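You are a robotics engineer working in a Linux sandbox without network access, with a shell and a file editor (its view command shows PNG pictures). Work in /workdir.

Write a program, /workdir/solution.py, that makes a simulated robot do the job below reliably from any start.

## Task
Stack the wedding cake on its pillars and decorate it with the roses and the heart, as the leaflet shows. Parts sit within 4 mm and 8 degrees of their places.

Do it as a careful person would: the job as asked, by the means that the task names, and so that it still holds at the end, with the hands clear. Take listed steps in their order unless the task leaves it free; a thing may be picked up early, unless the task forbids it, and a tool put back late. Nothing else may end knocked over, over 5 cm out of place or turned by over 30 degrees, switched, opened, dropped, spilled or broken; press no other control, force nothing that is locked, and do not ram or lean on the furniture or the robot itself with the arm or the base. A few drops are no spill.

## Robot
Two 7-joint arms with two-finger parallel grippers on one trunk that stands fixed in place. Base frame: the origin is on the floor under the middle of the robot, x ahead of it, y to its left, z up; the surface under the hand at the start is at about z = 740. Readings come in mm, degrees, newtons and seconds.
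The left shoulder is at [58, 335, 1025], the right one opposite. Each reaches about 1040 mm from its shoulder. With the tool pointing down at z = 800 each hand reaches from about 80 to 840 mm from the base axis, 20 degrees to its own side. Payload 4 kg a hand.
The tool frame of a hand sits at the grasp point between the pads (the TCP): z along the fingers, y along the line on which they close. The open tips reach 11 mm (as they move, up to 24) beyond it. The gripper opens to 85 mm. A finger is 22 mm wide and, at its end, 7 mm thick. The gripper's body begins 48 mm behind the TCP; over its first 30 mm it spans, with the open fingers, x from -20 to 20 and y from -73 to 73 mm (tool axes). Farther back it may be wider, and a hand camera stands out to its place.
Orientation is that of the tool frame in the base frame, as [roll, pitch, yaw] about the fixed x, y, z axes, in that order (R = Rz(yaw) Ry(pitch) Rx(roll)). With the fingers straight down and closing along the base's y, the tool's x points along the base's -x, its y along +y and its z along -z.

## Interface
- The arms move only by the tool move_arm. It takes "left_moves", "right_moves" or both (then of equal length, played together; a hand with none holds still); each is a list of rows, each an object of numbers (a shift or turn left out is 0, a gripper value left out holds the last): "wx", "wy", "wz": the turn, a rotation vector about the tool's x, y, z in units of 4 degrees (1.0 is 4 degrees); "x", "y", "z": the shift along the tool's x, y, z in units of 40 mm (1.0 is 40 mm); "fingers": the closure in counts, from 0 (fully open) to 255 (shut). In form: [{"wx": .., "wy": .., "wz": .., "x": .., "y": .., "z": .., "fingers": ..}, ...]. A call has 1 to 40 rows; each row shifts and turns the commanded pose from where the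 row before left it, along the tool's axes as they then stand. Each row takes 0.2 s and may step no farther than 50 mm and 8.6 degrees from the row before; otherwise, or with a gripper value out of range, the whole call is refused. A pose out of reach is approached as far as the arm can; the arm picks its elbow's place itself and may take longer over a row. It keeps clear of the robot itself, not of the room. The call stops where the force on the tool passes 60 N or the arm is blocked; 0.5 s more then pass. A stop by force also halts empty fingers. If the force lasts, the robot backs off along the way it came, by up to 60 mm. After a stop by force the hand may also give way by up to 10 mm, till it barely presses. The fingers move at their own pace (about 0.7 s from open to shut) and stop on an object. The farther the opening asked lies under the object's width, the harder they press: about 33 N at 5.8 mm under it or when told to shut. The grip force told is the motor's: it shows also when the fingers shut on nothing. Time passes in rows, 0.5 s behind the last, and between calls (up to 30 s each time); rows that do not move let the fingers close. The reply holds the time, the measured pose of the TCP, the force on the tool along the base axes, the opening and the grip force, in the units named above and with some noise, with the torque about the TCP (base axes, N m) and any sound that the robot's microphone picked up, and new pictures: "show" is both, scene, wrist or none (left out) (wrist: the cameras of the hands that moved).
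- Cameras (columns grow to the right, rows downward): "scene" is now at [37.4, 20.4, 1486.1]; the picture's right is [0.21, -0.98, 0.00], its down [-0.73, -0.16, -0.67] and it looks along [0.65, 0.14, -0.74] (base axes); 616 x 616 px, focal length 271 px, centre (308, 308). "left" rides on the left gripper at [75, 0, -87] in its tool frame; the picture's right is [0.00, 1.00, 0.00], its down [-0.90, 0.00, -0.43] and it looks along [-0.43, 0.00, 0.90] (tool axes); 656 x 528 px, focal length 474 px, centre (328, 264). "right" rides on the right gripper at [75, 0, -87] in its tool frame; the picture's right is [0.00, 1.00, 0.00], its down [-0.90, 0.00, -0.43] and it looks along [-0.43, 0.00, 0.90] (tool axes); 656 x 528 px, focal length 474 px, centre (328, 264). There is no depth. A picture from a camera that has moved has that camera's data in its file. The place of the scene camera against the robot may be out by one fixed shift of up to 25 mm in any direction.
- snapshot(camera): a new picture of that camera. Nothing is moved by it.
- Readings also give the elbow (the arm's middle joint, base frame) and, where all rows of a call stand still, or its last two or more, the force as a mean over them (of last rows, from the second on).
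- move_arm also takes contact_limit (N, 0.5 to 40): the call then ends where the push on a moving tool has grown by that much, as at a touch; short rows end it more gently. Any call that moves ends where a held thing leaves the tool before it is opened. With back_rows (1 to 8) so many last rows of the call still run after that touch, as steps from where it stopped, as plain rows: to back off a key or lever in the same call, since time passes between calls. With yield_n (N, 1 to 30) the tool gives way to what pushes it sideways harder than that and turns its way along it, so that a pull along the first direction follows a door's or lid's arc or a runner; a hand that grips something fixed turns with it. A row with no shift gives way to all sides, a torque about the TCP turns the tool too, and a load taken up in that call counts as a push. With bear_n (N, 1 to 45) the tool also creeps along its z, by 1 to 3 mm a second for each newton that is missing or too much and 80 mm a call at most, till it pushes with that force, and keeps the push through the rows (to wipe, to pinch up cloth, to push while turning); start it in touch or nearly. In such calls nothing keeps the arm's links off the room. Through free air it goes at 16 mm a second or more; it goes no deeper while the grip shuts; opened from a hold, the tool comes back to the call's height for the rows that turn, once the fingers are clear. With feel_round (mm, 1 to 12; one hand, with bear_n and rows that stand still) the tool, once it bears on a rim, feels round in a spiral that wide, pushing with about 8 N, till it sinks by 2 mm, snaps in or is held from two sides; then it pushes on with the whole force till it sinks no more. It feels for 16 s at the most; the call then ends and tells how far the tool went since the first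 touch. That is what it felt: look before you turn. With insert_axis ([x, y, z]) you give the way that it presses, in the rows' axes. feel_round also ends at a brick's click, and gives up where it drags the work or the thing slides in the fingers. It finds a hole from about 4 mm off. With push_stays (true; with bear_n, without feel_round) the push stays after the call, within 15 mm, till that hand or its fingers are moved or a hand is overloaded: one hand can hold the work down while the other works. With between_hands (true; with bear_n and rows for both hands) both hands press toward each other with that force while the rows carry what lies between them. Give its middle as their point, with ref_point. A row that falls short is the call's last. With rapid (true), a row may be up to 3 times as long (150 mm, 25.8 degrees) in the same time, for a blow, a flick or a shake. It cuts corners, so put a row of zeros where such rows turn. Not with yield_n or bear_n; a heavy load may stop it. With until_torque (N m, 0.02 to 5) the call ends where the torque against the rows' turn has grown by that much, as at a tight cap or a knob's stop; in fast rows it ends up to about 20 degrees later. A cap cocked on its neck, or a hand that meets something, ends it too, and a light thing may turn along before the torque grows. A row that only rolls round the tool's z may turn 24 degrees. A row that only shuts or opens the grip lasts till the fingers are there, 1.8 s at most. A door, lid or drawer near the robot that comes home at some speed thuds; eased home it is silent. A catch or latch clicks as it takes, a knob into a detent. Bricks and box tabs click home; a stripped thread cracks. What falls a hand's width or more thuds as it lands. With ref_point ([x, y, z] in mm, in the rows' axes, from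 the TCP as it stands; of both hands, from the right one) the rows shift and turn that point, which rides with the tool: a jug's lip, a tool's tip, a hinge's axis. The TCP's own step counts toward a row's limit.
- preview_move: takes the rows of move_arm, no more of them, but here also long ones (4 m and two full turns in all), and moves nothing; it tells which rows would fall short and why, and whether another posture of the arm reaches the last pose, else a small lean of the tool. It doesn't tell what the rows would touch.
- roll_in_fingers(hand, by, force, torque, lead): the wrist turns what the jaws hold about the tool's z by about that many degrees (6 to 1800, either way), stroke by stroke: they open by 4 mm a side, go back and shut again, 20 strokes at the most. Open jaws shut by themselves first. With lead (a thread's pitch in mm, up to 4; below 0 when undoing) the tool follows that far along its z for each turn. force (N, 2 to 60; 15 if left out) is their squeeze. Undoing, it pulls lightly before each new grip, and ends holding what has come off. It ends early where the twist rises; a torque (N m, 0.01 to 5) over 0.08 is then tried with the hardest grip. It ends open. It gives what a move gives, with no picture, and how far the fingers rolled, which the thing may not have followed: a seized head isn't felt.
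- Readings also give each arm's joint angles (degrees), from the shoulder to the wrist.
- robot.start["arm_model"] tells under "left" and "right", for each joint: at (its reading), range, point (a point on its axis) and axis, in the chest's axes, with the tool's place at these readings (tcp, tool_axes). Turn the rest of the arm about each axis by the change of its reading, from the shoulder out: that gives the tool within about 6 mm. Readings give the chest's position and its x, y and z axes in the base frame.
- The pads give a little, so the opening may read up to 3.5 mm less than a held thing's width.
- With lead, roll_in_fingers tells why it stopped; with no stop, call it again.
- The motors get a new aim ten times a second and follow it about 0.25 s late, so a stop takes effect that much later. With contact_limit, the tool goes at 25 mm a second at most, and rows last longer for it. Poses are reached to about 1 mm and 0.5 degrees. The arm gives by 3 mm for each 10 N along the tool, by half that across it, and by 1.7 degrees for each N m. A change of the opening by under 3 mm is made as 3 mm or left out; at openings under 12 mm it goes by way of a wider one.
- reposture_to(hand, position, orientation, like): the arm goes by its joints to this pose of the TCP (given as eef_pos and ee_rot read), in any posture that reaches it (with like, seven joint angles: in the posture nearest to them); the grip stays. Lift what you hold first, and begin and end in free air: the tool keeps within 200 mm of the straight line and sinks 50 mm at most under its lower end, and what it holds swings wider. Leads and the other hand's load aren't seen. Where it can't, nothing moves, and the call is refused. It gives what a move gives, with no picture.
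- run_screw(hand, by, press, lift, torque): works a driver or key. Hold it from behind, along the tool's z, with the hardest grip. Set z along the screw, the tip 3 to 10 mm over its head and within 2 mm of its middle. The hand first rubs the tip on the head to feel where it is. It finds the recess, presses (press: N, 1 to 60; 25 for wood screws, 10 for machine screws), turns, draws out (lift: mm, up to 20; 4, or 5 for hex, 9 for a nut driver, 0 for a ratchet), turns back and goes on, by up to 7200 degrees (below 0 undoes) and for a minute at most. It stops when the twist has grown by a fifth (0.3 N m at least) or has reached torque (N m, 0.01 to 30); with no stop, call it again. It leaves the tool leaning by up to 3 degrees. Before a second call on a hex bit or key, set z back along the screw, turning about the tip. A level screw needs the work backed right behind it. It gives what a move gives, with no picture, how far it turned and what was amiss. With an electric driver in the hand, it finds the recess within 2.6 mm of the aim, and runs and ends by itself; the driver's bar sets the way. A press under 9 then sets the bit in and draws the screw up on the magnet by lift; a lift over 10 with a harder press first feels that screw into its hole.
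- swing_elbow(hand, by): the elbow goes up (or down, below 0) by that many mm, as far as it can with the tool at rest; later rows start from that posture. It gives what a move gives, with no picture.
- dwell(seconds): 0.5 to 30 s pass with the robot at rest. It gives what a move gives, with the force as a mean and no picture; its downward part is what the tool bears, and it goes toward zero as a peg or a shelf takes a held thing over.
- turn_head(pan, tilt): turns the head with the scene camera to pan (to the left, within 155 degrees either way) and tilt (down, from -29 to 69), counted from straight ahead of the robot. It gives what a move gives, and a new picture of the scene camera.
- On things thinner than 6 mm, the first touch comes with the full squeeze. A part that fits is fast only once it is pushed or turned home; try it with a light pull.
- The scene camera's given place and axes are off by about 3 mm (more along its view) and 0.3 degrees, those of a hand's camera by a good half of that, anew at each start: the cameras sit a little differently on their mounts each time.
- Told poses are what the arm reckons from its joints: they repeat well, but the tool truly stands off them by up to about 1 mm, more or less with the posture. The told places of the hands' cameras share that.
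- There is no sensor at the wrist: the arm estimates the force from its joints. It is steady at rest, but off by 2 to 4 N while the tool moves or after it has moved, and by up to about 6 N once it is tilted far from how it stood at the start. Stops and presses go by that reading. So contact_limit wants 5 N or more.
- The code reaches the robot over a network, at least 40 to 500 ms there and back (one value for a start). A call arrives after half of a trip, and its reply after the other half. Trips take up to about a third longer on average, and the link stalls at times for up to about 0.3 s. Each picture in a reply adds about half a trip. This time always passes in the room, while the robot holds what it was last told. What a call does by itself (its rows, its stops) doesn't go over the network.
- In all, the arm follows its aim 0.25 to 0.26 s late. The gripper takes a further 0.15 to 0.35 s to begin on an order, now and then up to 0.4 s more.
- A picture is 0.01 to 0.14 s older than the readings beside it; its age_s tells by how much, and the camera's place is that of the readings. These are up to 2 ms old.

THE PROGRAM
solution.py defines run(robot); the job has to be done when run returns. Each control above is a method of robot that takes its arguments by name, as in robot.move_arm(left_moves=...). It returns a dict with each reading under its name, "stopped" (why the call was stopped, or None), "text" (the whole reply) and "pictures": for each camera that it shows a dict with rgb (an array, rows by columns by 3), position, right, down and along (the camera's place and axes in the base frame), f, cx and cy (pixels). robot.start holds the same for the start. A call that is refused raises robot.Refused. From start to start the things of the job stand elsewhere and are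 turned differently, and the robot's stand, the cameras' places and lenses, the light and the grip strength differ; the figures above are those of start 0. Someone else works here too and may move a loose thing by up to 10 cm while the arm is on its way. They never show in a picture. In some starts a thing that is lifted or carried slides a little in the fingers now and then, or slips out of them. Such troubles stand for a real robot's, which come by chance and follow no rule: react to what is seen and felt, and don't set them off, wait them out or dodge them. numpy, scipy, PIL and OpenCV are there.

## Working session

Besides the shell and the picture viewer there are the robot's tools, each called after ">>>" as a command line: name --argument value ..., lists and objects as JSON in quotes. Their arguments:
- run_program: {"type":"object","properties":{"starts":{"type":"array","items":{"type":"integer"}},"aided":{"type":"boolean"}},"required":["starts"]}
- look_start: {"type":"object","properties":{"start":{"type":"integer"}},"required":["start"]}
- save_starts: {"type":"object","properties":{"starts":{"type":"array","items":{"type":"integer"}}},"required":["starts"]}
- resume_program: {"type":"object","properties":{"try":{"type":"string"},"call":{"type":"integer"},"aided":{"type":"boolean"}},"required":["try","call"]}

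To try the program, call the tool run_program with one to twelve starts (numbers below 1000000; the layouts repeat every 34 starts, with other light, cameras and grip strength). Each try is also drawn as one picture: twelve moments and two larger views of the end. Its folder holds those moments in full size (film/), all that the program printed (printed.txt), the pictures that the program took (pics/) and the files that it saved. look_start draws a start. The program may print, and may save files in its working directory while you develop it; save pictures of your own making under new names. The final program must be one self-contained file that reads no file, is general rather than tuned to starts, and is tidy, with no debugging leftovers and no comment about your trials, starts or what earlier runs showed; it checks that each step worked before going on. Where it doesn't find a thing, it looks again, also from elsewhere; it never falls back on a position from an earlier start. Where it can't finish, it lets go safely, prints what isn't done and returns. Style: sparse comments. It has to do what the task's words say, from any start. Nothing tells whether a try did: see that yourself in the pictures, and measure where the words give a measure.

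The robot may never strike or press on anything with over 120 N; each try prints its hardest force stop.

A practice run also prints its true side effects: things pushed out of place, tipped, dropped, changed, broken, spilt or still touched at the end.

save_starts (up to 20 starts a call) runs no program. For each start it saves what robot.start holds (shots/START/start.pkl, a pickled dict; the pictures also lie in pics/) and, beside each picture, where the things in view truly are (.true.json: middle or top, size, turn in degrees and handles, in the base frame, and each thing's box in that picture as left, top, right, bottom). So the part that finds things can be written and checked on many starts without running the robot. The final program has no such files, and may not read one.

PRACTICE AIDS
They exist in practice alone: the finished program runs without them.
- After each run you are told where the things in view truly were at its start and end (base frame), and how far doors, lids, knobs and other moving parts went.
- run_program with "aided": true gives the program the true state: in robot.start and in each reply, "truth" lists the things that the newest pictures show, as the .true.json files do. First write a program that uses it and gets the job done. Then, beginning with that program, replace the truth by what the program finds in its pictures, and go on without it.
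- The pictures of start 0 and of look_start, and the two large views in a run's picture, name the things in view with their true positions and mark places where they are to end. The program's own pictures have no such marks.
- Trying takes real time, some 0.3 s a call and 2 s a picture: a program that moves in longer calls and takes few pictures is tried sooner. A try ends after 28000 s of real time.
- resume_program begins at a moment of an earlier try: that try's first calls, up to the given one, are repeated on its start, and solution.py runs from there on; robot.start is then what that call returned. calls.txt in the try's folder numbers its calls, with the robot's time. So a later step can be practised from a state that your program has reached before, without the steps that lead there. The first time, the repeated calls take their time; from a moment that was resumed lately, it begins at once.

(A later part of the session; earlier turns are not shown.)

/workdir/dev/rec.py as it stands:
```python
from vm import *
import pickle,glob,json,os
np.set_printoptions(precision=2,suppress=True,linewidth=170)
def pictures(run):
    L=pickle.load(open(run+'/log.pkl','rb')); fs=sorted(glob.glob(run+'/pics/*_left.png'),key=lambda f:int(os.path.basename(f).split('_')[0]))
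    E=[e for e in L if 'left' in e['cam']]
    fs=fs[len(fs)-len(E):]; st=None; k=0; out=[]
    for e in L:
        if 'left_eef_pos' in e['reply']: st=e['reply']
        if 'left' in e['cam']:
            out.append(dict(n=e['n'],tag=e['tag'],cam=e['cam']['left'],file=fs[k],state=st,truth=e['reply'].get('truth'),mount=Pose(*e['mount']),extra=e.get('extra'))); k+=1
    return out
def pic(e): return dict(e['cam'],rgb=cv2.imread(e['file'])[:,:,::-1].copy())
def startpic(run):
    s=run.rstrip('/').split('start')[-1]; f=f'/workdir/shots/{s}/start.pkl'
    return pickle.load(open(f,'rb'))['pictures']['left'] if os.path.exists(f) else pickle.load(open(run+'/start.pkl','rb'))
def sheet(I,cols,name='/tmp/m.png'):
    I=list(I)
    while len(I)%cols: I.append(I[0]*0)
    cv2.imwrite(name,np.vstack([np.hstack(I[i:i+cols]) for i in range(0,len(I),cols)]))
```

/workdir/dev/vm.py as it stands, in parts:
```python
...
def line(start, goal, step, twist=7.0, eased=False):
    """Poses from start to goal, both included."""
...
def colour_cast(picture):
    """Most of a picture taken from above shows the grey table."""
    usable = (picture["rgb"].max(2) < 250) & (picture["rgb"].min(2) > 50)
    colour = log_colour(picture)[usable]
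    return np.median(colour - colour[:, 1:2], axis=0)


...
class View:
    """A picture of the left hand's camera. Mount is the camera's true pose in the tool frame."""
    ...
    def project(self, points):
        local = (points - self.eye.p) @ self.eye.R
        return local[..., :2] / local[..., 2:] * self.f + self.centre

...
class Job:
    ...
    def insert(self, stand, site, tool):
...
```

```bash
cd /workdir; cat > dev/inhand.py <<'E'
import sys,re,numpy as np
for d in sys.argv[1:]:
    out=[];cur=None
    for l in open(d+'/dev.txt'):
        if '== take' in l: cur=[];out.append(cur)
        if '== carry' in l or '== stack' in l: cur=None
        m=re.match(r'.*hand (.*?) \[(.*?)\] tilt (\d+).* w (\S+) (\S+)',l)
        if m and cur is not None and 'tier' not in m[1]: cur.append((m[1],np.array(m[2].split(),float),int(m[3]),float(m[4]),float(m[5])))
    s=''
    for c in out:
        if not c: continue
        c=[x for x in c if x[0]==c[0][0]]
        P=np.array([x[1] for x in c]); s+=' %s%.0f,%.0f/%.1f/%d'%(c[0][0][0],P[0][0],P[0][2],np.linalg.norm(P-P[0],axis=1).max(),max(x[2] for x in c))
    print(d[-7:],s)
E
python3 dev/inhand.py runs/019_* runs/020_* runs/021_*; python3 - <<'E'
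import sys; sys.path.insert(0,'/workdir/dev')
from rec import *
E=pictures('/workdir/runs/021_start13'); A=[e for e in E if e['n'] in (234,237,240,258,261,264)]
F=pictures('/workdir/runs/021_start18'); A+=[e for e in F if e['n'] in (57,60,279)]
print([e['n'] for e in A])
sheet([cv2.resize(cv2.imread(e['file']),None,fx=.75,fy=.75) for e in A],3)
E
```

```text
_start1  l-2,30/1.4/1 s-1,33/0.8/0 s-2,32/1.2/0 s-1,32/0.7/0 s-1,33/0.3/0 l4,27/0.8/0 l2,26/0.9/0 l2,26/1.0/0 l2,27/1.0/0 s-4,22/0.5/1 s-4,23/0.6/0 s-4,24/1.1/0 s-4,23/0.9/0
_start2  l1,30/1.1/0 s3,32/1.1/0 s1,33/0.8/0 s0,34/0.8/0 s2,34/0.8/1 l5,27/0.8/0 l5,26/1.0/0 l6,28/1.3/0 l6,26/1.2/0 s0,21/1.0/0 s-1,23/1.2/0 s-0,22/0.7/0 s-1,24/0.9/0
_start3  l-0,30/0.7/0 s0,32/0.8/0 s0,32/0.8/0 s1,32/1.0/0 s1,33/1.1/0 l3,26/1.0/0 l4,26/0.7/0 l4,28/1.4/0 l3,26/0.8/0 s-2,21/0.7/0 s-2,23/1.3/0 s-3,23/0.5/0 s-6,21/1.3/0
_start4  l-0,30/0.9/1 s1,33/0.6/0 s1,33/1.0/0 s0,33/0.9/0 s0,33/1.0/0 l4,28/0.6/1 l4,26/1.0/0 l4,26/1.1/0 l3,28/0.9/0 s-3,23/1.3/0 s-3,23/0.8/0 s-3,23/0.5/0 s-3,23/0.8/0
start10  l1,29/1.3/0 s3,32/0.5/0 s1,32/0.6/1 s0,32/0.7/1 s1,32/0.8/1 l4,26/0.7/0 l5,26/0.9/0 l6,28/0.6/0 l5,27/1.4/0 s-2,23/1.2/0 s-2,22/0.7/0 s-2,21/1.2/0 s-2,24/1.7/0
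start11  l-0,30/0.7/1 s1,32/1.2/1 s-0,32/0.7/0 s0,32/1.1/0 s1,32/0.7/0 l4,27/0.7/0 l4,27/1.8/0 l3,27/1.2/0 l3,27/0.8/1 s-2,23/0.5/0 s-2,22/0.5/0 s-2,22/0.6/0 s-4,23/1.0/0
start12  l1,30/1.2/0 s1,32/1.9/0 s0,32/1.6/0 s1,33/1.0/0 s2,33/1.0/0 l5,26/0.8/0 l6,26/1.1/0 l5,26/1.3/0 l5,26/0.9/0 s-0,21/0.8/0 s-1,22/1.4/0 s-0,21/2.8/1 s-6,21/1.0/0
_start5  l-1,30/0.7/1 s0,32/0.5/0 s0,32/0.9/0 s-1,33/0.9/0 s-0,32/0.8/1 l4,27/0.6/0 l3,27/0.8/0 l3,28/0.7/1 l3,28/1.1/0 s-3,23/1.3/0 s-3,22/0.8/0 s-3,20/0.7/0 s-7,21/1.2/0
_start6  l-0,29/0.6/1 s-0,33/0.8/1 s1,32/0.9/0 s0,32/0.8/0 s1,32/0.4/0 l3,26/1.1/0 l4,27/0.5/0 l4,27/0.9/0 l-0,25/0.7/0 s-2,23/1.4/0 s-3,23/1.3/0 s-2,23/1.0/0 s-2,22/0.7/0
_start7  l0,30/1.0/0 s-1,33/1.3/0 s-0,33/0.7/0 s-0,33/0.6/0 s-0,33/0.9/0 l4,27/0.6/0 l3,27/0.6/0 l2,27/0.5/1 l4,27/0.9/0 s-3,24/0.7/0 s-3,22/0.9/0 s-2,23/1.1/0 s-7,21/1.1/0
_start8  l-0,31/1.4/0 s-0,32/1.4/1 s-1,33/1.0/0 s-0,31/1.0/0 s0,33/0.8/1 l4,26/0.7/0 l4,27/1.0/0 l4,26/0.9/0 l4,26/0.7/0 s-3,22/0.4/0 s-3,22/0.8/0 s-3,22/0.7/0 s-2,22/0.8/0
_start9  l-1,30/1.0/1 s0,32/0.9/1 s0,33/0.5/0 s0,31/0.8/0 s0,32/0.9/0 l4,27/1.0/0 l4,27/0.6/0 l3,26/0.9/0 l3,26/0.8/0 s-3,22/1.3/0 s-3,22/0.8/0 s-3,24/1.0/1 s-3,23/1.0/0
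start13  l-0,30/0.9/1 s1,33/0.6/1 s-1,32/1.3/0 s-0,32/1.3/0 s-0,33/0.9/1 l3,28/1.4/1 l3,27/1.2/0 l3,28/1.7/1 l10,40/9.6/26
start14  l-0,30/0.7/0 s1,33/1.0/0 s1,32/0.8/0 s-0,32/1.0/1 s1,32/0.8/0 l3,26/0.6/0 l4,26/1.1/0 l5,26/0.8/0 l4,26/1.2/0 s-2,22/0.6/0 s-1,22/1.2/0 s-2,23/1.0/0 s-2,23/1.1/0
start15  l1,29/1.0/1 s1,32/1.3/0 s1,32/1.1/0 s1,32/0.8/0 s0,33/1.0/0 l4,27/0.7/0 l5,27/1.0/0 l4,26/0.5/0 l0,25/1.0/0 s-1,22/1.1/0 s-2,22/0.9/0 s-2,22/1.2/0 s-6,22/0.8/0
start16  l1,29/0.5/1 s2,33/0.7/0 s2,32/0.4/0 s1,32/1.3/0 s1,33/0.8/0 l4,28/1.3/0 l5,27/0.7/1 l5,27/1.0/1 l5,27/0.8/0 s-1,24/1.4/0 s-2,24/0.6/0 s-2,24/0.7/0 s0,25/0.7/0
start17  l0,30/0.9/0 s-1,32/1.0/1 s-2,32/1.0/0 s0,32/0.8/0 s-1,32/0.9/0 l3,26/1.4/0 l4,26/0.7/0 l4,27/1.0/1 l4,27/0.6/1 s-3,23/1.0/0 s-4,23/1.2/0 s-3,21/0.6/1 s-7,20/0.7/0
start18  l-1,29/2.8/1 s0,32/0.8/0 s-1,33/1.3/0 s-1,33/1.0/0 s-1,32/0.8/0 l4,27/0.6/0 l4,28/1.4/0 l3,27/0.9/0 l4,27/1.0/0
start19  l-1,30/0.9/1 s-1,33/0.7/0 s-1,33/0.9/0 s0,33/0.5/0 s-0,34/0.8/1 l4,27/0.9/0 l4,26/1.4/0 l4,27/1.3/0 l4,26/0.8/0 s-3,23/0.8/1 s-2,23/0.5/0 s-2,24/0.6/0 s-6,20/1.0/0
start34  l-1,30/0.4/0 s-0,34/1.2/0 s-1,32/0.7/0 s-1,32/0.9/0 s0,33/0.6/0 l4,27/0.5/0 l3,27/1.6/0 l2,27/0.7/0 l3,27/1.3/1 s-4,22/0.9/0 s-3,23/0.8/0 s-3,24/0.5/0 s-3,24/0.6/0
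start35  l0,29/1.0/0 s0,32/1.0/0 s-0,34/0.9/0 s-0,33/0.8/0 s0,32/0.8/0 l4,27/1.0/0 l4,26/1.2/0 l5,27/0.7/0 l4,25/0.9/0 s-1,21/0.5/1 s-2,22/0.6/1 s-2,22/0.8/0 s-2,23/0.7/0
start36 
start37  l-2,30/0.6/0 s-2,32/1.1/1 s-1,33/0.6/1 s-1,32/0.6/0 s-0,32/1.1/0 l4,26/0.6/0 l2,29/1.1/0 l2,27/0.5/0 l3,28/0.6/0 s-4,22/1.1/0 s-4,22/0.8/0 s-4,24/0.9/0 s-9,20/1.3/0
start38  l-1,30/0.9/1 s2,32/1.3/0 s-0,33/0.8/0 s-1,33/0.9/0 s1,33/0.6/0 l4,28/0.7/0 l3,27/0.6/0 l4,28/0.8/0 l5,27/0.9/0 s-2,22/0.6/0 s-2,24/0.9/0 s-3,23/0.9/0 s-3,23/1.1/0
[234, 237, 240, 258, 261, 264, 57, 60, 279]
```

View /tmp/m.png

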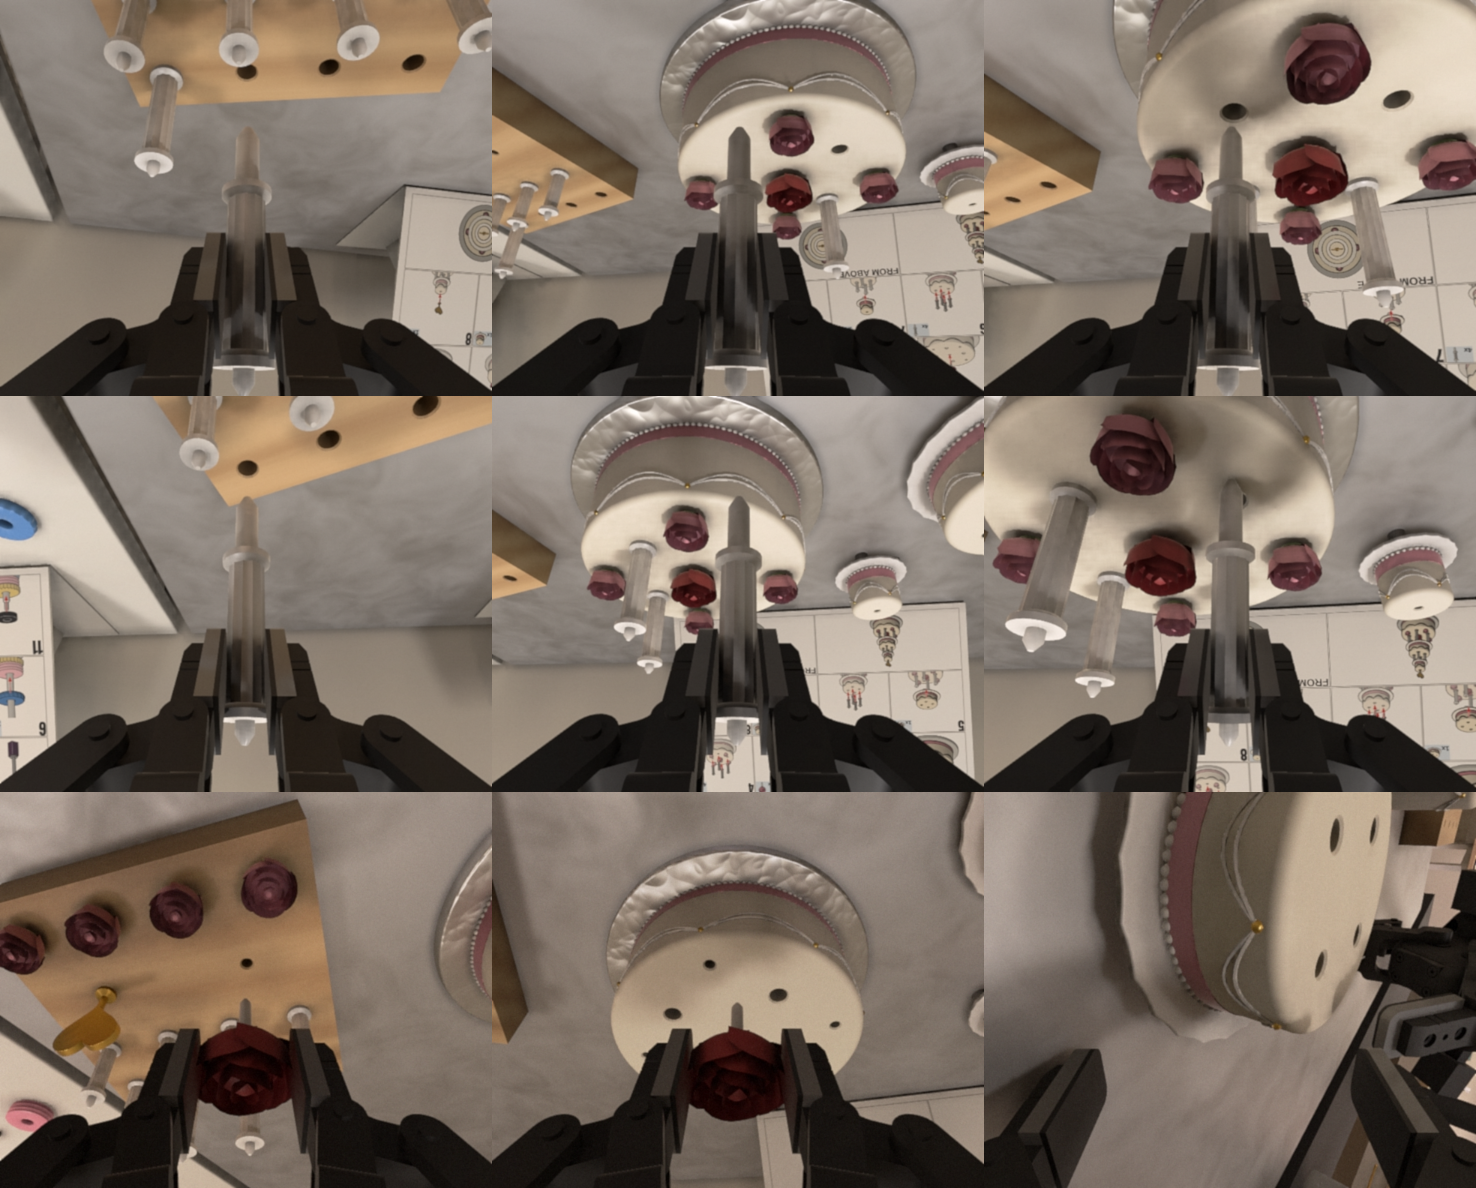

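```bash
cd /workdir; python3 - <<'E'
import pickle
L=pickle.load(open('runs/021_start13/log.pkl','rb'))
for e in L:
    if 226<=e['n']<=234 or 250<=e['n']<=262:
        r=e['reply']
        if 'left_eef_pos' in r: print(e['n'],e['name'],r['t'],r['left_eef_pos'],r['left_ee_rot'],r['left_force'],r['left_grip_width'],r['left_gripper_force'],[k for k in r if 'left' not in k and 'right' not in k])
print(L[253]['reply'].keys())
L=pickle.load(open('runs/021_start18/log.pkl','rb'))
for e in L:
    if 266<=e['n']<=281:
        r=e['reply']
        if 'left_eef_pos' in r: print(e['n'],e['name'],r['t'],r['left_eef_pos'],r['left_force'],r['right_eef_pos'],r['right_force'])
        for t in r.get('truth') or []:
            if 'middle' in t['name']: print(t)
E
grep " hand short" runs/020_start12/dev.txt | cut -c1-140; grep -n "hand heart" runs/021_start14/dev.txt | head -3
```

```text
226 move_arm 252.5 [669.3, -110.1, 914.8] [179.8, 35.0, -164.5] [0.5, 0.5, -0.3] 31.7 0.1 ['stopped', 't', 'chest position', 'chest axes', 'head pan, tilt', 'truth']
228 move_arm 257.2 [668.6, -110.6, 830.9] [179.7, 35.0, -164.4] [-0.5, 1.4, 0.0] 31.7 0.0 ['stopped', 't', 'chest position', 'chest axes', 'head pan, tilt', 'truth']
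229 move_arm 258.8 [669.0, -111.5, 827.2] [179.8, 35.0, -164.4] [0.0, 1.2, -0.8] 31.7 0.0 ['stopped', 't', 'chest position', 'chest axes', 'head pan, tilt', 'truth']
230 move_arm 260.7 [669.0, -111.3, 827.3] [179.7, 35.0, -164.4] [0.0, 1.4, -0.6] 14.8 20.3 ['stopped', 't', 'chest position', 'chest axes', 'head pan, tilt', 'truth']
231 move_arm 262.9 [668.6, -111.9, 866.3] [179.7, 35.0, -164.5] [1.9, 1.0, -0.7] 14.8 20.5 ['stopped', 't', 'chest position', 'chest axes', 'head pan, tilt', 'truth']
233 move_arm 264.7 [640.4, -118.4, 928.2] [179.7, 35.0, -164.5] [0.2, 1.2, 0.1] 14.8 20.7 ['stopped', 't', 'chest position', 'chest axes', 'head pan, tilt', 'truth']
250 move_arm 284.3 [686.2, -152.7, 915.7] [-179.8, 34.9, 175.6] [1.1, 0.1, -0.7] 31.7 0.0 ['stopped', 't', 'chest position', 'chest axes', 'head pan, tilt', 'truth']
252 move_arm 289.1 [685.3, -154.2, 831.2] [-179.8, 34.9, 175.6] [0.9, 1.6, 0.5] 31.7 0.0 ['stopped', 't', 'chest position', 'chest axes', 'head pan, tilt', 'truth']
253 move_arm 290.7 [686.2, -153.1, 827.0] [-179.8, 34.9, 175.6] [0.3, 1.7, 0.2] 31.7 0.0 ['stopped', 't', 'chest position', 'chest axes', 'head pan, tilt', 'truth']
254 move_arm 291.8 [686.1, -153.2, 827.0] [-179.8, 34.9, 175.6] [0.2, 1.6, 0.2] 14.8 20.9 ['stopped', 't', 'chest position', 'chest axes', 'head pan, tilt', 'truth']
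255 move_arm 294.0 [685.9, -153.5, 866.4] [-179.7, 34.9, 175.6] [0.6, 1.5, -0.8] 14.8 20.8 ['stopped', 't', 'chest position', 'chest axes', 'head pan, tilt', 'truth']
257 move_arm 295.6 [656.5, -150.5, 927.4] [-179.9, 34.9, 175.5] [1.2, 1.0, -0.2] 14.8 21.0 ['stopped', 't', 'chest position', 'chest axes', 'head pan, tilt', 'truth']
260 move_arm 299.5 [450.3, 236.3, 953.9] [179.7, 34.7, 177.6] [0.6, 1.7, -0.3] 14.8 20.0 ['stopped', 't', 'chest position', 'chest axes', 'head pan, tilt', 'truth']
dict_keys(['stopped', 't', 'left_eef_pos', 'left_ee_rot', 'left_force', 'left_mean force', 'left_moment', 'left_grip_width', 'left_gripper_force', 'left_joint angles', 'left_elbow', 'right_eef_pos', 'right_ee_rot', 'right_force', 'right_mean force', 'right_moment', 'right_grip_width', 'right_gripper_force', 'right_joint angles', 'right_elbow', "left joints allow a turn about the tool's z of", 'chest position', 'chest axes', 'head pan, tilt', 'truth'])
{'name': 'middle cake tier', 'centre': [489.0, 416.0, 773.0], 'size': [143.0, 143.0, 66.0], 'yaw': -101.0, 'tilt': 0, 'foot_top_z': [740.0, 806.0]}
{'name': 'middle cake tier', 'centre': [489.0, 416.0, 773.0], 'size': [143.0, 143.0, 66.0], 'yaw': -101.0, 'tilt': 0, 'foot_top_z': [740.0, 806.0]}
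268 move_arm 305.7 [509.8, 493.4, 903.7] [-0.9, -0.1, 1.4] [329.5, -450.0, 1100.3] [-0.4, 1.3, 0.3]
{'name': 'middle cake tier', 'centre': [489.0, 416.0, 773.0], 'size': [143.0, 143.0, 66.0], 'yaw': -101.0, 'tilt': 0, 'foot_top_z': [740.0, 806.0]}
{'name': 'middle cake tier', 'centre': [489.0, 416.0, 773.0], 'size': [143.0, 143.0, 66.0], 'yaw': -101.0, 'tilt': 0, 'foot_top_z': [740.0, 806.0]}
270 move_arm 309.3 [509.8, 493.0, 813.2] [-2.9, 1.1, 1.8] [329.5, -450.0, 1100.3] [0.5, -0.2, 0.2]
{'name': 'middle cake tier', 'centre': [530.0, 380.0, 773.0], 'size': [143.0, 143.0, 66.0], 'yaw': -101.0, 'tilt': 0, 'foot_top_z': [740.0, 806.0]}
{'name': 'middle cake tier', 'centre': [530.0, 380.0, 773.0], 'size': [143.0, 143.0, 66.0], 'yaw': -101.0, 'tilt': 0, 'foot_top_z': [740.0, 806.0]}
272 move_arm 314.3 [509.8, 493.0, 813.2] [-2.6, 0.2, 0.4] [470.7, 337.1, 812.2] [-0.4, 1.2, 2.3]
{'name': 'middle cake tier', 'centre': [530.0, 380.0, 773.0], 'size': [143.0, 143.0, 66.0], 'yaw': -101.0, 'tilt': 0, 'foot_top_z': [740.0, 806.0]}
{'name': 'middle cake tier', 'centre': [530.0, 380.0, 773.0], 'size': [143.0, 143.0, 66.0], 'yaw': -101.0, 'tilt': 0, 'foot_top_z': [740.0, 806.0]}
274 move_arm 316.6 [505.0, 476.3, 792.2] [-2.8, 2.4, 1.8] [470.8, 337.2, 812.4] [-0.3, 1.0, 2.4]
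{'name': 'middle cake tier', 'centre': [530.0, 380.0, 773.0], 'size': [143.0, 143.0, 66.0], 'yaw': -101.0, 'tilt': 0, 'foot_top_z': [740.0, 806.0]}
275 move_arm 318.2 [505.5, 475.0, 788.5] [-3.2, 1.9, 2.3] [470.8, 337.2, 812.5] [-0.4, 0.8, 2.2]
{'name': 'middle cake tier', 'centre': [530.0, 380.0, 773.0], 'size': [143.0, 143.0, 66.0], 'yaw': -101.0, 'tilt': 0, 'foot_top_z': [740.0, 806.0]}
276 move_arm 320.4 [505.5, 475.1, 788.6] [-3.2, 1.9, 2.3] [473.4, 355.4, 792.9] [0.6, -0.6, 4.0]
{'name': 'middle cake tier', 'centre': [531.0, 381.0, 772.0], 'size': [143.0, 143.0, 66.0], 'yaw': -102.0, 'tilt': 0, 'foot_top_z': [739.0, 805.0]}
277 move_arm 322.2 [505.5, 475.0, 788.6] [-3.2, 1.9, 2.2] [472.5, 355.2, 789.5] [-0.1, -1.1, 6.0]
{'name': 'middle cake tier', 'centre': [531.0, 381.0, 772.0], 'size': [143.0, 143.0, 66.0], 'yaw': -102.0, 'tilt': 0, 'foot_top_z': [739.0, 805.0]}
278 move_arm 325.5 [501.8, 462.7, 788.7] [-2.2, 2.5, 1.3] [474.7, 367.8, 789.1] [-1.8, -1.1, 7.0]
{'name': 'middle cake tier', 'centre': [534.0, 387.0, 770.0], 'size': [143.0, 143.0, 66.0], 'yaw': -104.0, 'tilt': 2, 'foot_top_z': [734.0, 806.0]}
{'name': 'middle cake tier', 'centre': [534.0, 387.0, 770.0], 'size': [143.0, 143.0, 66.0], 'yaw': -104.0, 'tilt': 2, 'foot_top_z': [734.0, 806.0]}
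280 move_arm 328.8 [501.8, 462.6, 800.7] [-1.9, 0.8, 0.4] [475.6, 368.5, 800.1] [-1.3, 1.6, 3.9]
{'name': 'middle cake tier', 'centre': [534.0, 386.0, 772.0], 'size': [143.0, 143.0, 66.0], 'yaw': -104.0, 'tilt': 0, 'foot_top_z': [739.0, 805.0]}
{'name': 'middle cake tier', 'centre': [534.0, 386.0, 772.0], 'size': [143.0, 143.0, 66.0], 'yaw': -104.0, 'tilt': 0, 'foot_top_z': [739.0, 805.0]}
[c311 t381]    hand short pillar [-0.2  1.3 20.8] tilt 0 yaw -114.0 at [584.0, -27.0, 890.0] w 11.8 20.6
[c314 t384]    hand short pillar [-0.4  1.1 21.4] tilt 0 yaw -96.0 at [588.0, 171.0, 1045.0] w 11.8 20.5
[c317 t386]    hand short pillar [-0.2  1.  21.5] tilt 0 yaw -96.0 at [677.0, 160.0, 1000.0] w 11.8 20.1
[c335 t409]    hand short pillar [-1.3  0.9 22.4] tilt 0 yaw -114.0 at [565.0, -70.0, 891.0] w 11.8 20.0
[c338 t412]    hand short pillar [-0.4  0.4 22.8] tilt 0 yaw -94.0 at [584.0, 216.0, 1045.0] w 11.8 20.1
[c341 t414]    hand short pillar [ 0.1  0.9 22.3] tilt 0 yaw -94.0 at [672.0, 202.0, 1000.0] w 11.8 20.3
[c359 t437]    hand short pillar [-0.2  1.5 21.2] tilt 0 yaw -114.0 at [527.0, -156.0, 890.0] w 11.5 20.6
[c362 t440]    hand short pillar [ 0.4  0.5 23.4] tilt 1 yaw -84.0 at [546.0, 168.0, 1045.0] w 11.5 20.8
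[c365 t442]    hand short pillar [ 1.4  0.6 23.3] tilt 0 yaw -84.0 at [635.0, 157.0, 997.0] w 11.5 20.2
[c383 t466]    hand short pillar [-5.9  1.5 21.1] tilt 0 yaw -114.0 at [541.0, -125.0, 890.0] w 11.5 20.7
[c386 t469]    hand short pillar [-5.7  0.5 20.9] tilt 0 yaw -115.0 at [541.0, 214.0, 1046.0] w 11.5 20.9
[c389 t471]    hand short pillar [-5.7  0.6 21.4] tilt 0 yaw -115.0 at [631.0, 198.0, 999.0] w 11.5 20.6
```

```bash
cd /workdir/dev; cat > t4.py <<'E'
from rec import *
A=[]
for run in ('021_start14','021_start35'):
    E=pictures('/workdir/runs/'+run)
    ins={}
    for k,e in enumerate(E):
        if e['tag'].startswith('insert') and e['state']['left_gripper_force']>5: ins.setdefault(e['tag'],[]).append(e)
    T=list(ins)
    for t in (T[0],T[2],T[5],T[9],T[-1]):
        e=ins[t][-1]; im=cv2.imread(e['file']); A.append(cv2.resize(im[100:528,238:418],None,fx=1.7,fy=1.7,interpolation=cv2.INTER_CUBIC))
sheet(A,5)
E
python3 t4.py
```

```text
(no output)
```

View /tmp/m.png

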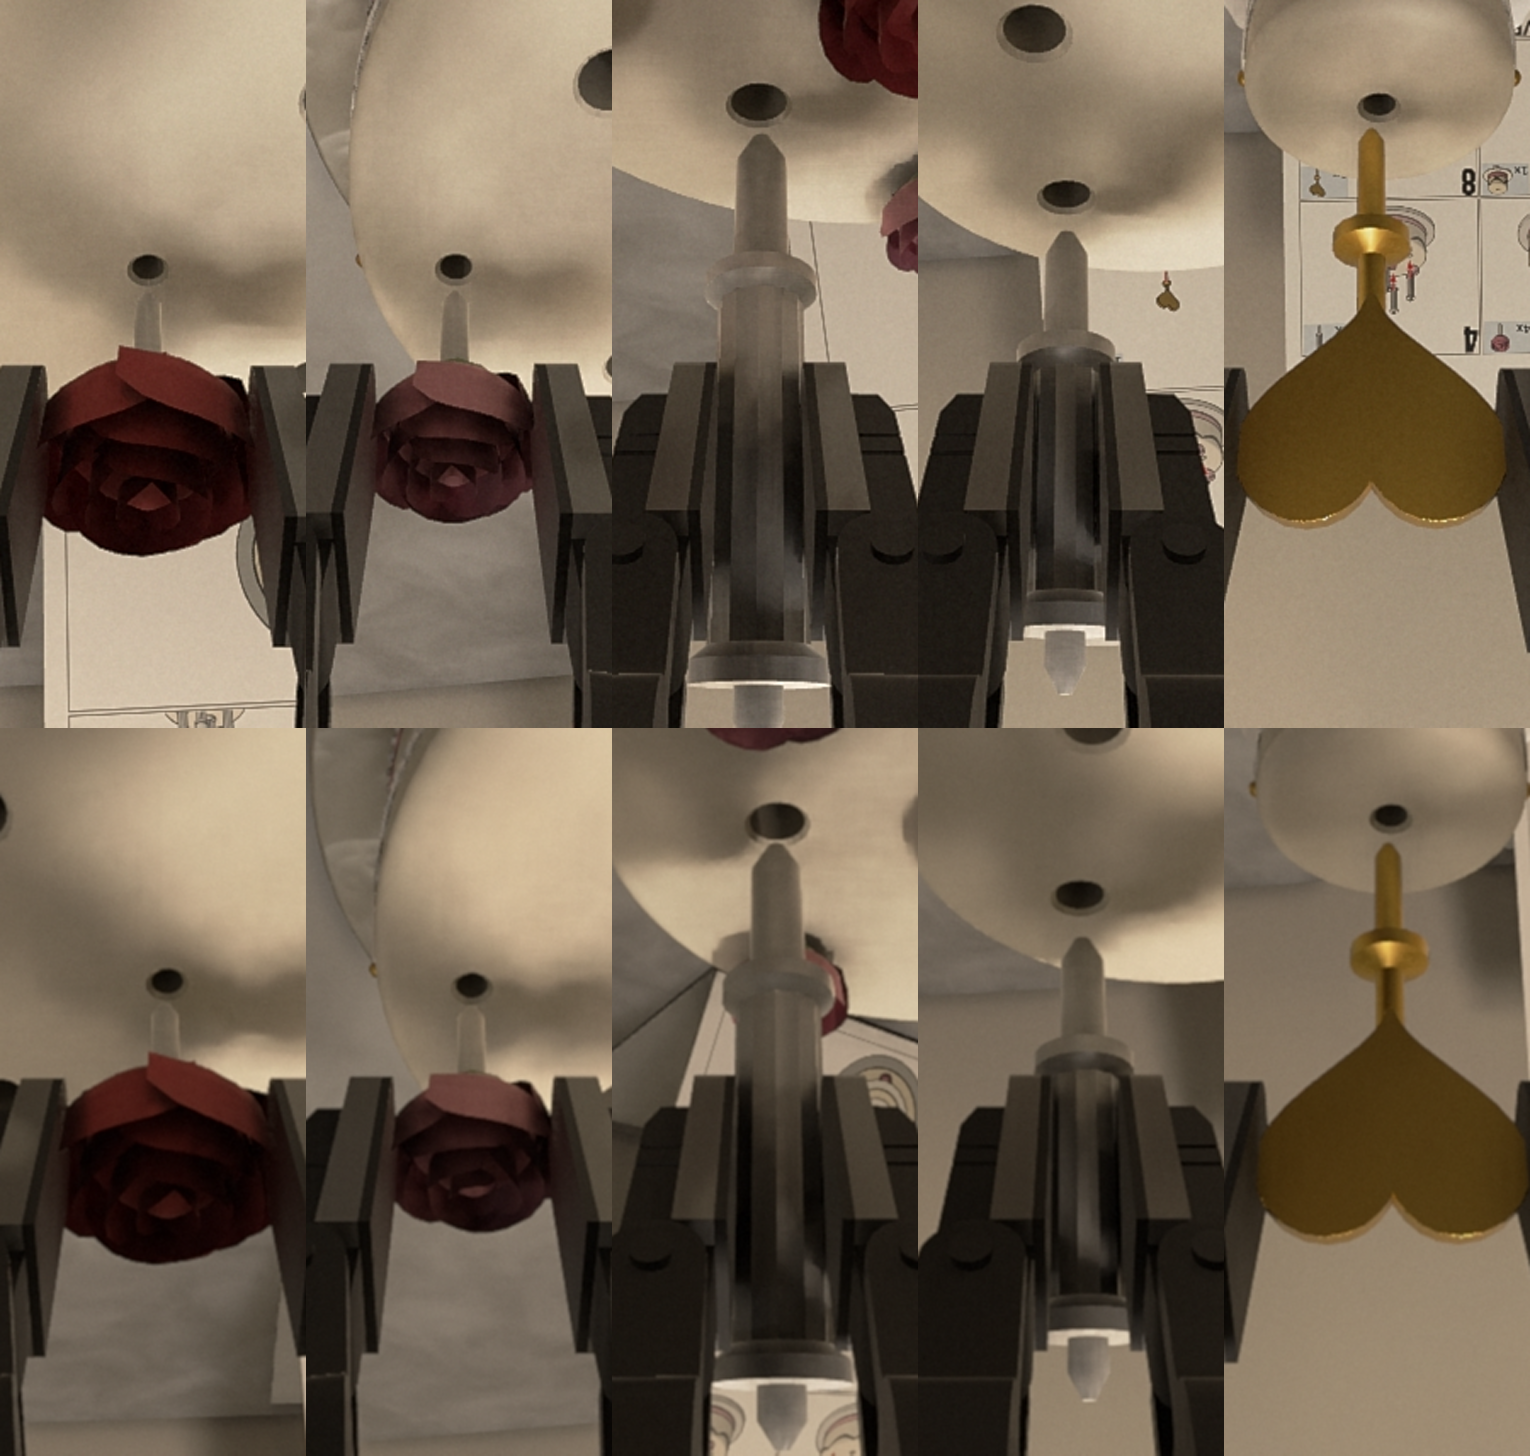

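```bash
cd /workdir; python3 - <<'E'
import pickle,glob,numpy as np,json
np.set_printoptions(precision=0,suppress=True,linewidth=200)
S=pickle.load(open('shots/0/start.pkl','rb')); M=S['arm_model']['left']
J=M['joints'] if isinstance(M,dict) and 'joints' in M else M
print([j['range'] for j in J])
R=np.array([j['range'] for j in J],float)
A={}
for f in sorted(glob.glob('runs/02[01]_*/log.pkl')):
    for e in pickle.load(open(f,'rb')):
        q=e['reply'].get('left_joint angles')
        if q is not None: A.setdefault(e['tag'].split(' ')[0]+' '+' '.join(e['tag'].split(' ')[1:2]),[]).append(q)
for t,q in A.items(): q=np.array(q); print('%-20s'%t,q.min(0),q.max(0))
for e in pickle.load(open('runs/021_start36/log.pkl','rb')):
    if e['name']=='move_arm': print(e['n'],np.array(e['reply']['left_joint angles']),e['reply']['left_eef_pos'],e['reply']['left_ee_rot'],e['reply']['left_elbow'])
T={}
for f in glob.glob('runs/02[01]_*/log.pkl'):
    for e in pickle.load(open(f,'rb')):
        for t in e['reply'].get('truth') or []:
            if not any(k in t['name'] for k in ('tier','pillar','rose','heart')) and t['centre'][1]>-300: T[(t['name'],tuple(np.round(np.array(t['centre'][:2])/10)))]=t
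for k,t in sorted(T.items(),key=lambda kv:kv[1]['centre'][1])[:14]: print(t['name'],t['centre'],t['size'],t['foot_top_z'])
E
grep -h "grip(\|fingers\|7[0-9]\.[0-9]" runs/01[2-7]_start0/solution.py | grep -v "def \|^ *#" | sort | uniq -c | sort -rn | head -20
```

```text
      5 CAM = np.array([75.0, 0, -87.0])
      5     x = np.sqrt(71.3 ** 2 - (w / 2) ** 2)
      5     b.grip('left', cnt(wo))
      5     b.grip('left', cnt(w - 6))
      5     b.go('left', [p[0], p[1], max(p0[2], p[2] + 70)] - R[:, 2] * [40, 40, 0], R, fingers=cnt(wo))
      5         s.last = s.r.move_arm(**{h + '_moves': [dict(fingers=c)] * n})
      5         if fingers is not None: rows[0]['fingers'] = fingers
      4     re = 71.3 - (11 - ze) / np.tan(np.radians(alpha)) + gap
      1 PLATE = 71.3
      1 CAMERA_AT = np.array([75.0, 0.0, -87.4])
      1     return upright(centre, heading) @ Pose([76.6 + gap, 0, 3 + fingertip(56)], DOWN)
      1     for w in (82, 79, 75.5):
      1     for name, rows in (('one row 75', [dict(fingers=cnt(75))]), ('with move', [dict(fingers=cnt(75), z=0.002)]), ('one row 77', [dict(fingers=cnt(77))])):
      1     b.grip('left', 0); st('t_open')
      1     b.go('right', [400, -100, 1000], ori(0, 0), fingers=0)
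      1     b.go('right', [350, -100, 1000], ori(30, 15), fingers=cnt(70))
      1     b.go('left', p + 60 * ax + 120 * UP, R, fingers=0)
      1     b.go('left', p + 200 * UP, R, fingers=cnt(56))
      1     b.go('left', p + 10 * ax + 80 * UP, R, fingers=cnt(70))
      1     b.go('left', [600, 330, 1080], ori(-5, 15), fingers=0)Traceback (most recent call last):
  File "<stdin>", line 5, in <module>
TypeError: string indices must be integers, not 'str'
```

```bash
cd /workdir/dev; cat > t5.py <<'E'
from rec import *
# top-down mosaic of the table from the search pictures
out=[]
for run in ('021_start16','020_start11'):
    E=pictures('/workdir/runs/'+run); cast=colour_cast(pic(E[0]))
    X,Y=np.meshgrid(np.arange(1000,250,-1.5),np.arange(850,-350,-1.5),indexing='ij'); P=np.stack([X,Y,np.full_like(X,740)],-1)
    acc=np.zeros(X.shape+(3,),np.uint8); best=np.full(X.shape,9e9)
    for e in E[:16]:
        v=View(pic(e),e['mount'],cast); u=v.project(P).astype(np.float32); d=(P-v.eye.p)@v.eye.R[:,2]
        ok=(u[...,0]>0)&(u[...,0]<655)&(u[...,1]>0)&(u[...,1]<300)&(d>0); c=np.hypot(*(P-v.eye.p)[...,:2].T).T/(v.eye.p[2]-740)
        im=cv2.remap(cv2.imread(e['file']),u,None,cv2.INTER_LINEAR); m=ok&(c<best); acc[m]=im[m]; best[m]=c[m]
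    for x in range(300,1000,100): cv2.line(acc,(0,int((1000-x)/1.5)),(800,int((1000-x)/1.5)),(0,255,0),1); cv2.putText(acc,str(x),(0,int((1000-x)/1.5)),0,.4,(0,255,255))
    for y in range(-300,850,100): cv2.line(acc,(int((850-y)/1.5),0),(int((850-y)/1.5),500),(0,255,0),1); cv2.putText(acc,str(y),(int((850-y)/1.5),495),0,.4,(0,255,255))
    out.append(acc)
sheet(out,1)
E
python3 t5.py
```

```text
(no output)
```

View /tmp/m.png

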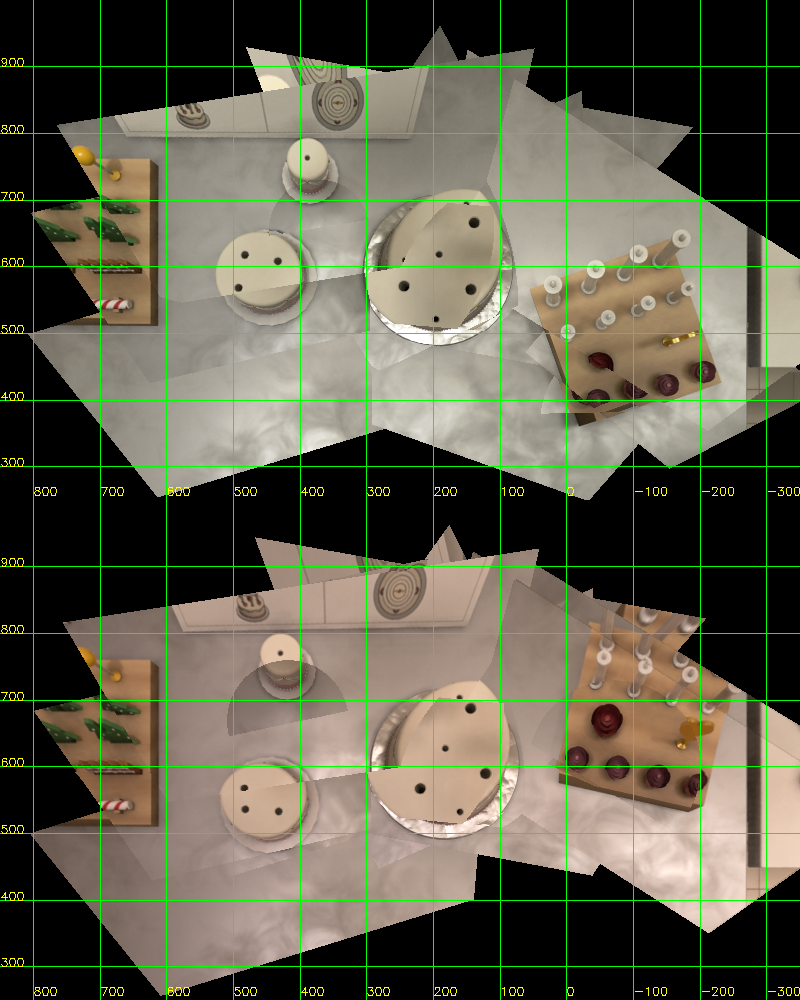

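```bash
cd /workdir; python3 - <<'E'
import pickle,glob,numpy as np,json
np.set_printoptions(precision=0,suppress=True,linewidth=200)
S=pickle.load(open('shots/0/start.pkl','rb')); M=S['arm_model']['left']
print(M['range'] if 'range' in M else M.keys())
A={}
for f in sorted(glob.glob('runs/02[01]_*/log.pkl')):
    for e in pickle.load(open(f,'rb')):
        q=e['reply'].get('left_joint angles')
        if q is not None: A.setdefault(e['tag'].split(' ')[0]+' '+' '.join(e['tag'].split(' ')[1:2]),[]).append(q)
for t,q in A.items(): q=np.array(q); print('%-20s'%t,q.min(0),q.max(0))
for e in pickle.load(open('runs/021_start36/log.pkl','rb')):
    if e['name']=='move_arm': print(e['n'],np.array(e['reply']['left_joint angles']),e['reply']['left_eef_pos'],e['reply']['left_ee_rot'],e['reply']['left_elbow'])
for s in range(0,20,3): print(pickle.load(open(f'shots/{s}/start.pkl','rb'))['left_joint angles'])
E
for r in 010 011 012 013 014 015 016 017; do grep -l "7[0-9]" runs/${r}_start0/printed.txt >/dev/null && grep -i "t_\|small" runs/${r}_start0/printed.txt | cut -c1-170 | head -14; done | head -60
```

```text
[[-175.0, 175.0], [-126.0, 126.0], [-175.0, 175.0], [2.0, 145.0], [-175.0, 175.0], [-117.0, 117.0], [-175.0, 175.0]]
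                     [-110.  -64. -114.   43.   -1.    3.   53.] [175.  58.  99. 125.  97. 107. 176.]
take large           [  7.  27. -63.  59.  21.  31. 101.] [ 45.  57.  -8.  98.  62.  70. 163.]
insert bottom        [-51.   4. -67.  59.   9. -61.  27.] [ 67.  60.  78. 136. 144.  85. 166.]
take rose            [  0.  23. -63.  52.  17.  22.  86.] [ 59.  66.  -2. 113.  65.  70. 164.]
take long            [  9.  25. -62.  43.  15.   5.  65.] [ 62.  66.  19. 104.  90.  70. 166.]
push_middle          [-51.  -8. -49.  60.  -0. -69.  25.] [104.  62. 132. 136. 154.  69. 176.]
carry_middle         [ -57.   12.  -35.   34.  -58. -104. -133.] [ 36.  79.  87. 122. 170. 117. 104.]
sits middle          [-27.   6. -62.  69.   4. -59. -43.] [ 78.  36.  74.  96. 166.  84. 171.]
take short           [ 11.  20. -60.  45.   6. -67. -35.] [ 84.  73.  75. 126. 147.  76. 170.]
insert middle        [-33. -15. -52.  83.   1. -53.   6.] [123.  32. 115. 129. 163.  50. 176.]
stack_small          [-24.  16. -41.  50.   0. -79.  18.] [ 66.  64.  77. 102. 146.  83. 175.]
sits small           [-11.   5. -40.  52.   1. -82. -27.] [ 78.  44.  99.  92. 148.  88. 174.]
take heart           [ 18.  26. -40.  52.  20. -67. -20.] [ 92.  70.  79. 103. 135.  73. 163.]
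insert small         [-13.  -4. -24.  69.  -1. -90.  12.] [100.  38. 120.  97. 157.  84. 176.]
2 [140. -46.  83.  88.  46.  96. 126.] [478.7, 258.2, 1049.0] [180.0, 0.1, -179.9] [298.2, 513.1, 1319.1]
4 [147. -51.  87.  94.  63.  81. 126.] [558.4, 205.8, 1001.7] [180.0, 15.0, 171.1] [335.1, 497.0, 1296.0]
7 [163. -62.  99.  65.  61.  94. 137.] [628.5, 194.7, 943.7] [-180.0, 0.0, 176.2] [417.4, 425.9, 1225.2]
10 [143. -52.  95. 123.  97.  58.  94.] [564.4, 204.8, 919.9] [-179.8, 35.1, 171.2] [325.9, 517.0, 1292.0]
13 [175. -64.  94.  79.  83. 107.  53.] [591.1, 154.2, 943.7] [179.7, 24.9, -124.2] [435.9, 348.9, 1214.0]
16 [161. -58.  84.  79.  69. 101.  91.] [573.3, 176.6, 1015.7] [-179.8, 10.0, -153.6] [396.9, 433.1, 1255.0]
24 [126. -44.  66.  94.  41. 104. 123.] [400.3, 299.9, 1100.1] [179.6, 0.1, -180.0] [238.0, 556.3, 1332.0]
[-27.6, 19.3, -65.9, 87.1, 17.6, 85.0, 141.3]
[9.0, 17.0, -24.7, 79.3, 7.1, 85.2, 146.6]
[-7.9, 9.7, -32.3, 85.6, 5.2, 86.1, 155.5]
[-17.7, 25.7, -46.7, 84.2, 18.8, 78.2, 150.1]
[2.5, 22.1, -37.9, 84.3, 13.7, 78.1, 138.9]
[-29.2, 19.7, -69.3, 83.8, 18.4, 88.9, 140.6]
[-2.9, 15.4, -36.3, 79.7, 9.1, 87.8, 147.3]
t_grip_width: 56.5
right_gripper_force: 0.7
right_joint angles: [43.3, 78.6, -52.1, 34.0, 55.5, 66.2, 164.3]
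right_elbow: [365.0, -53.1, 1113.0]
right_gripper_force: 1.4
right_joint angles: [44.6, 78.8, -52.3, 30.1, 54.7, 68.8, 166.6]
right_elbow: [359.1, -47.0, 1111.0]
[0.2, 0.5, 0.1] [{'name': 'small cake tier', 'centre': [745.0, 424.0, 788.0], 'size': [81.0, 81.0, 59.0], 'yaw': -96.0, 'tilt': 0, 'foot_top_z': [758.0, 817.0]}]
72.5 1.7 [0.2, 0.5, 0.0] [{'name': 'small cake tier', 'centre': [745.0, 424.0, 788.0], 'size': [81.0, 81.0, 59.0], 'yaw': -96.0, 'tilt': 0, 'foot_top_z': [758.0, 817.0]}]
t_up [([746.0, 424.0, 792.0], -95.0, 0, [762.0, 822.0])] 76.4 0.5 [1.1, 0.1, -0.3] [-22.9, 86.0, -91.0, 36.9, 88.1, 93.6, 170.9]
t_high [([700.0, 379.0, 1059.0], -95.0, 0, [1029.0, 1088.0])] 76.4 0.5 [-0.3, -1.4, -1.0] [-13.5, 63.7, -91.0, 21.3, 80.8, 114.7, 175.1]
t_over [([668.0, 181.0, 1047.0], -92.0, 0, [1017.0, 1077.0])] 76.4 0.4 [0.3, 1.1, -0.9] [-1.2, 62.5, -86.3, 33.0, 71.0, 111.1, 147.2]
t_hover [([667.0, 181.0, 1040.0], -93.0, 0, [1011.0, 1070.0])] 76.4 1.0 [1.4, 0.2, 0.3] [-2.4, 62.8, -86.5, 35.7, 70.7, 109.7, 146.3]
t_down [([666.0, 181.0, 1029.0], -92.0, 0, [999.0, 1059.0])] 76.4 1.1 [-1.0, -0.8, -2.4] [-3.0, 63.4, -86.1, 38.0, 70.5, 108.7, 144.6]
t_open [([667.0, 181.0, 1027.0], -92.0, 0, [998.0, 1057.0])] 85.3 0.0 [-0.2, 0.5, 0.7] [-2.8, 63.3, -86.0, 37.6, 70.5, 108.8, 144.7]
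t_out [([667.0, 181.0, 1027.0], -92.0, 0, [998.0, 1057.0])] 85.3 0.1 [0.8, -0.1, -0.6] [-9.8, 55.7, -90.8, 51.2, 70.9, 102.5, 137.6]
h [ 667.3  181.8 1057. ] [('bottom cake tier', [667.0, 182.0, 781.0], 0), ('middle cake tier', [668.0, 181.0, 920.0], 0), ('small cake tier', [668.0, 181.0, 1027.0], 0), 
one row 75 73.9/2.6 73.9/2.2 73.9/1.7 | 76.9/6.8! 75.2/1.3 75.2/1.3 | 72.9/3.2 72.9/2.4 72.9/2.8 | 78.3/0.4! 76.9/10.9 84.8/0.1 | 75.2/1.4! 75.2/0.6 75.2/1.0 | 73.9/3.2 7
with move 75.2/1.3! 75.2/1.2 75.2/1.3 | 73.5/2.3 73.5/2.1 73.5/2.3 | 75.2/0.8! 75.2/1.4 75.2/0.7 | 72.9/2.9 72.9/3.2 72.9/3.3 | 75.2/1.6! 74.8/0.8 74.8/1.8 | 72.5/3.2 72.
one row 77 76.4/1.6 76.4/1.4 76.4/0.9 | 76.4/2.1 76.0/1.6 76.0/1.0 | 77.3/1.0! 77.7/0.5 77.7/1.0 | 76.0/1.0 76.0/1.6 76.0/1.2 | 76.9/0.1! 76.9/0.5 76.9/0.3 | 77.3/0.8 77.
[{'name': 'bottom cake tier', 'centre': [667.0, 182.0, 781.0], 'size': [224.0, 224.0, 82.0], 'yaw': -91.0, 'tilt': 0, 'foot_top_z': [740.0, 822.0]}, {'name': 'middle cake
Stopped: there is no free way for the left hand. Not done: finding the tiers and the rack, the large rose, the small roses, the long pillars, the middle tier, the short p
```

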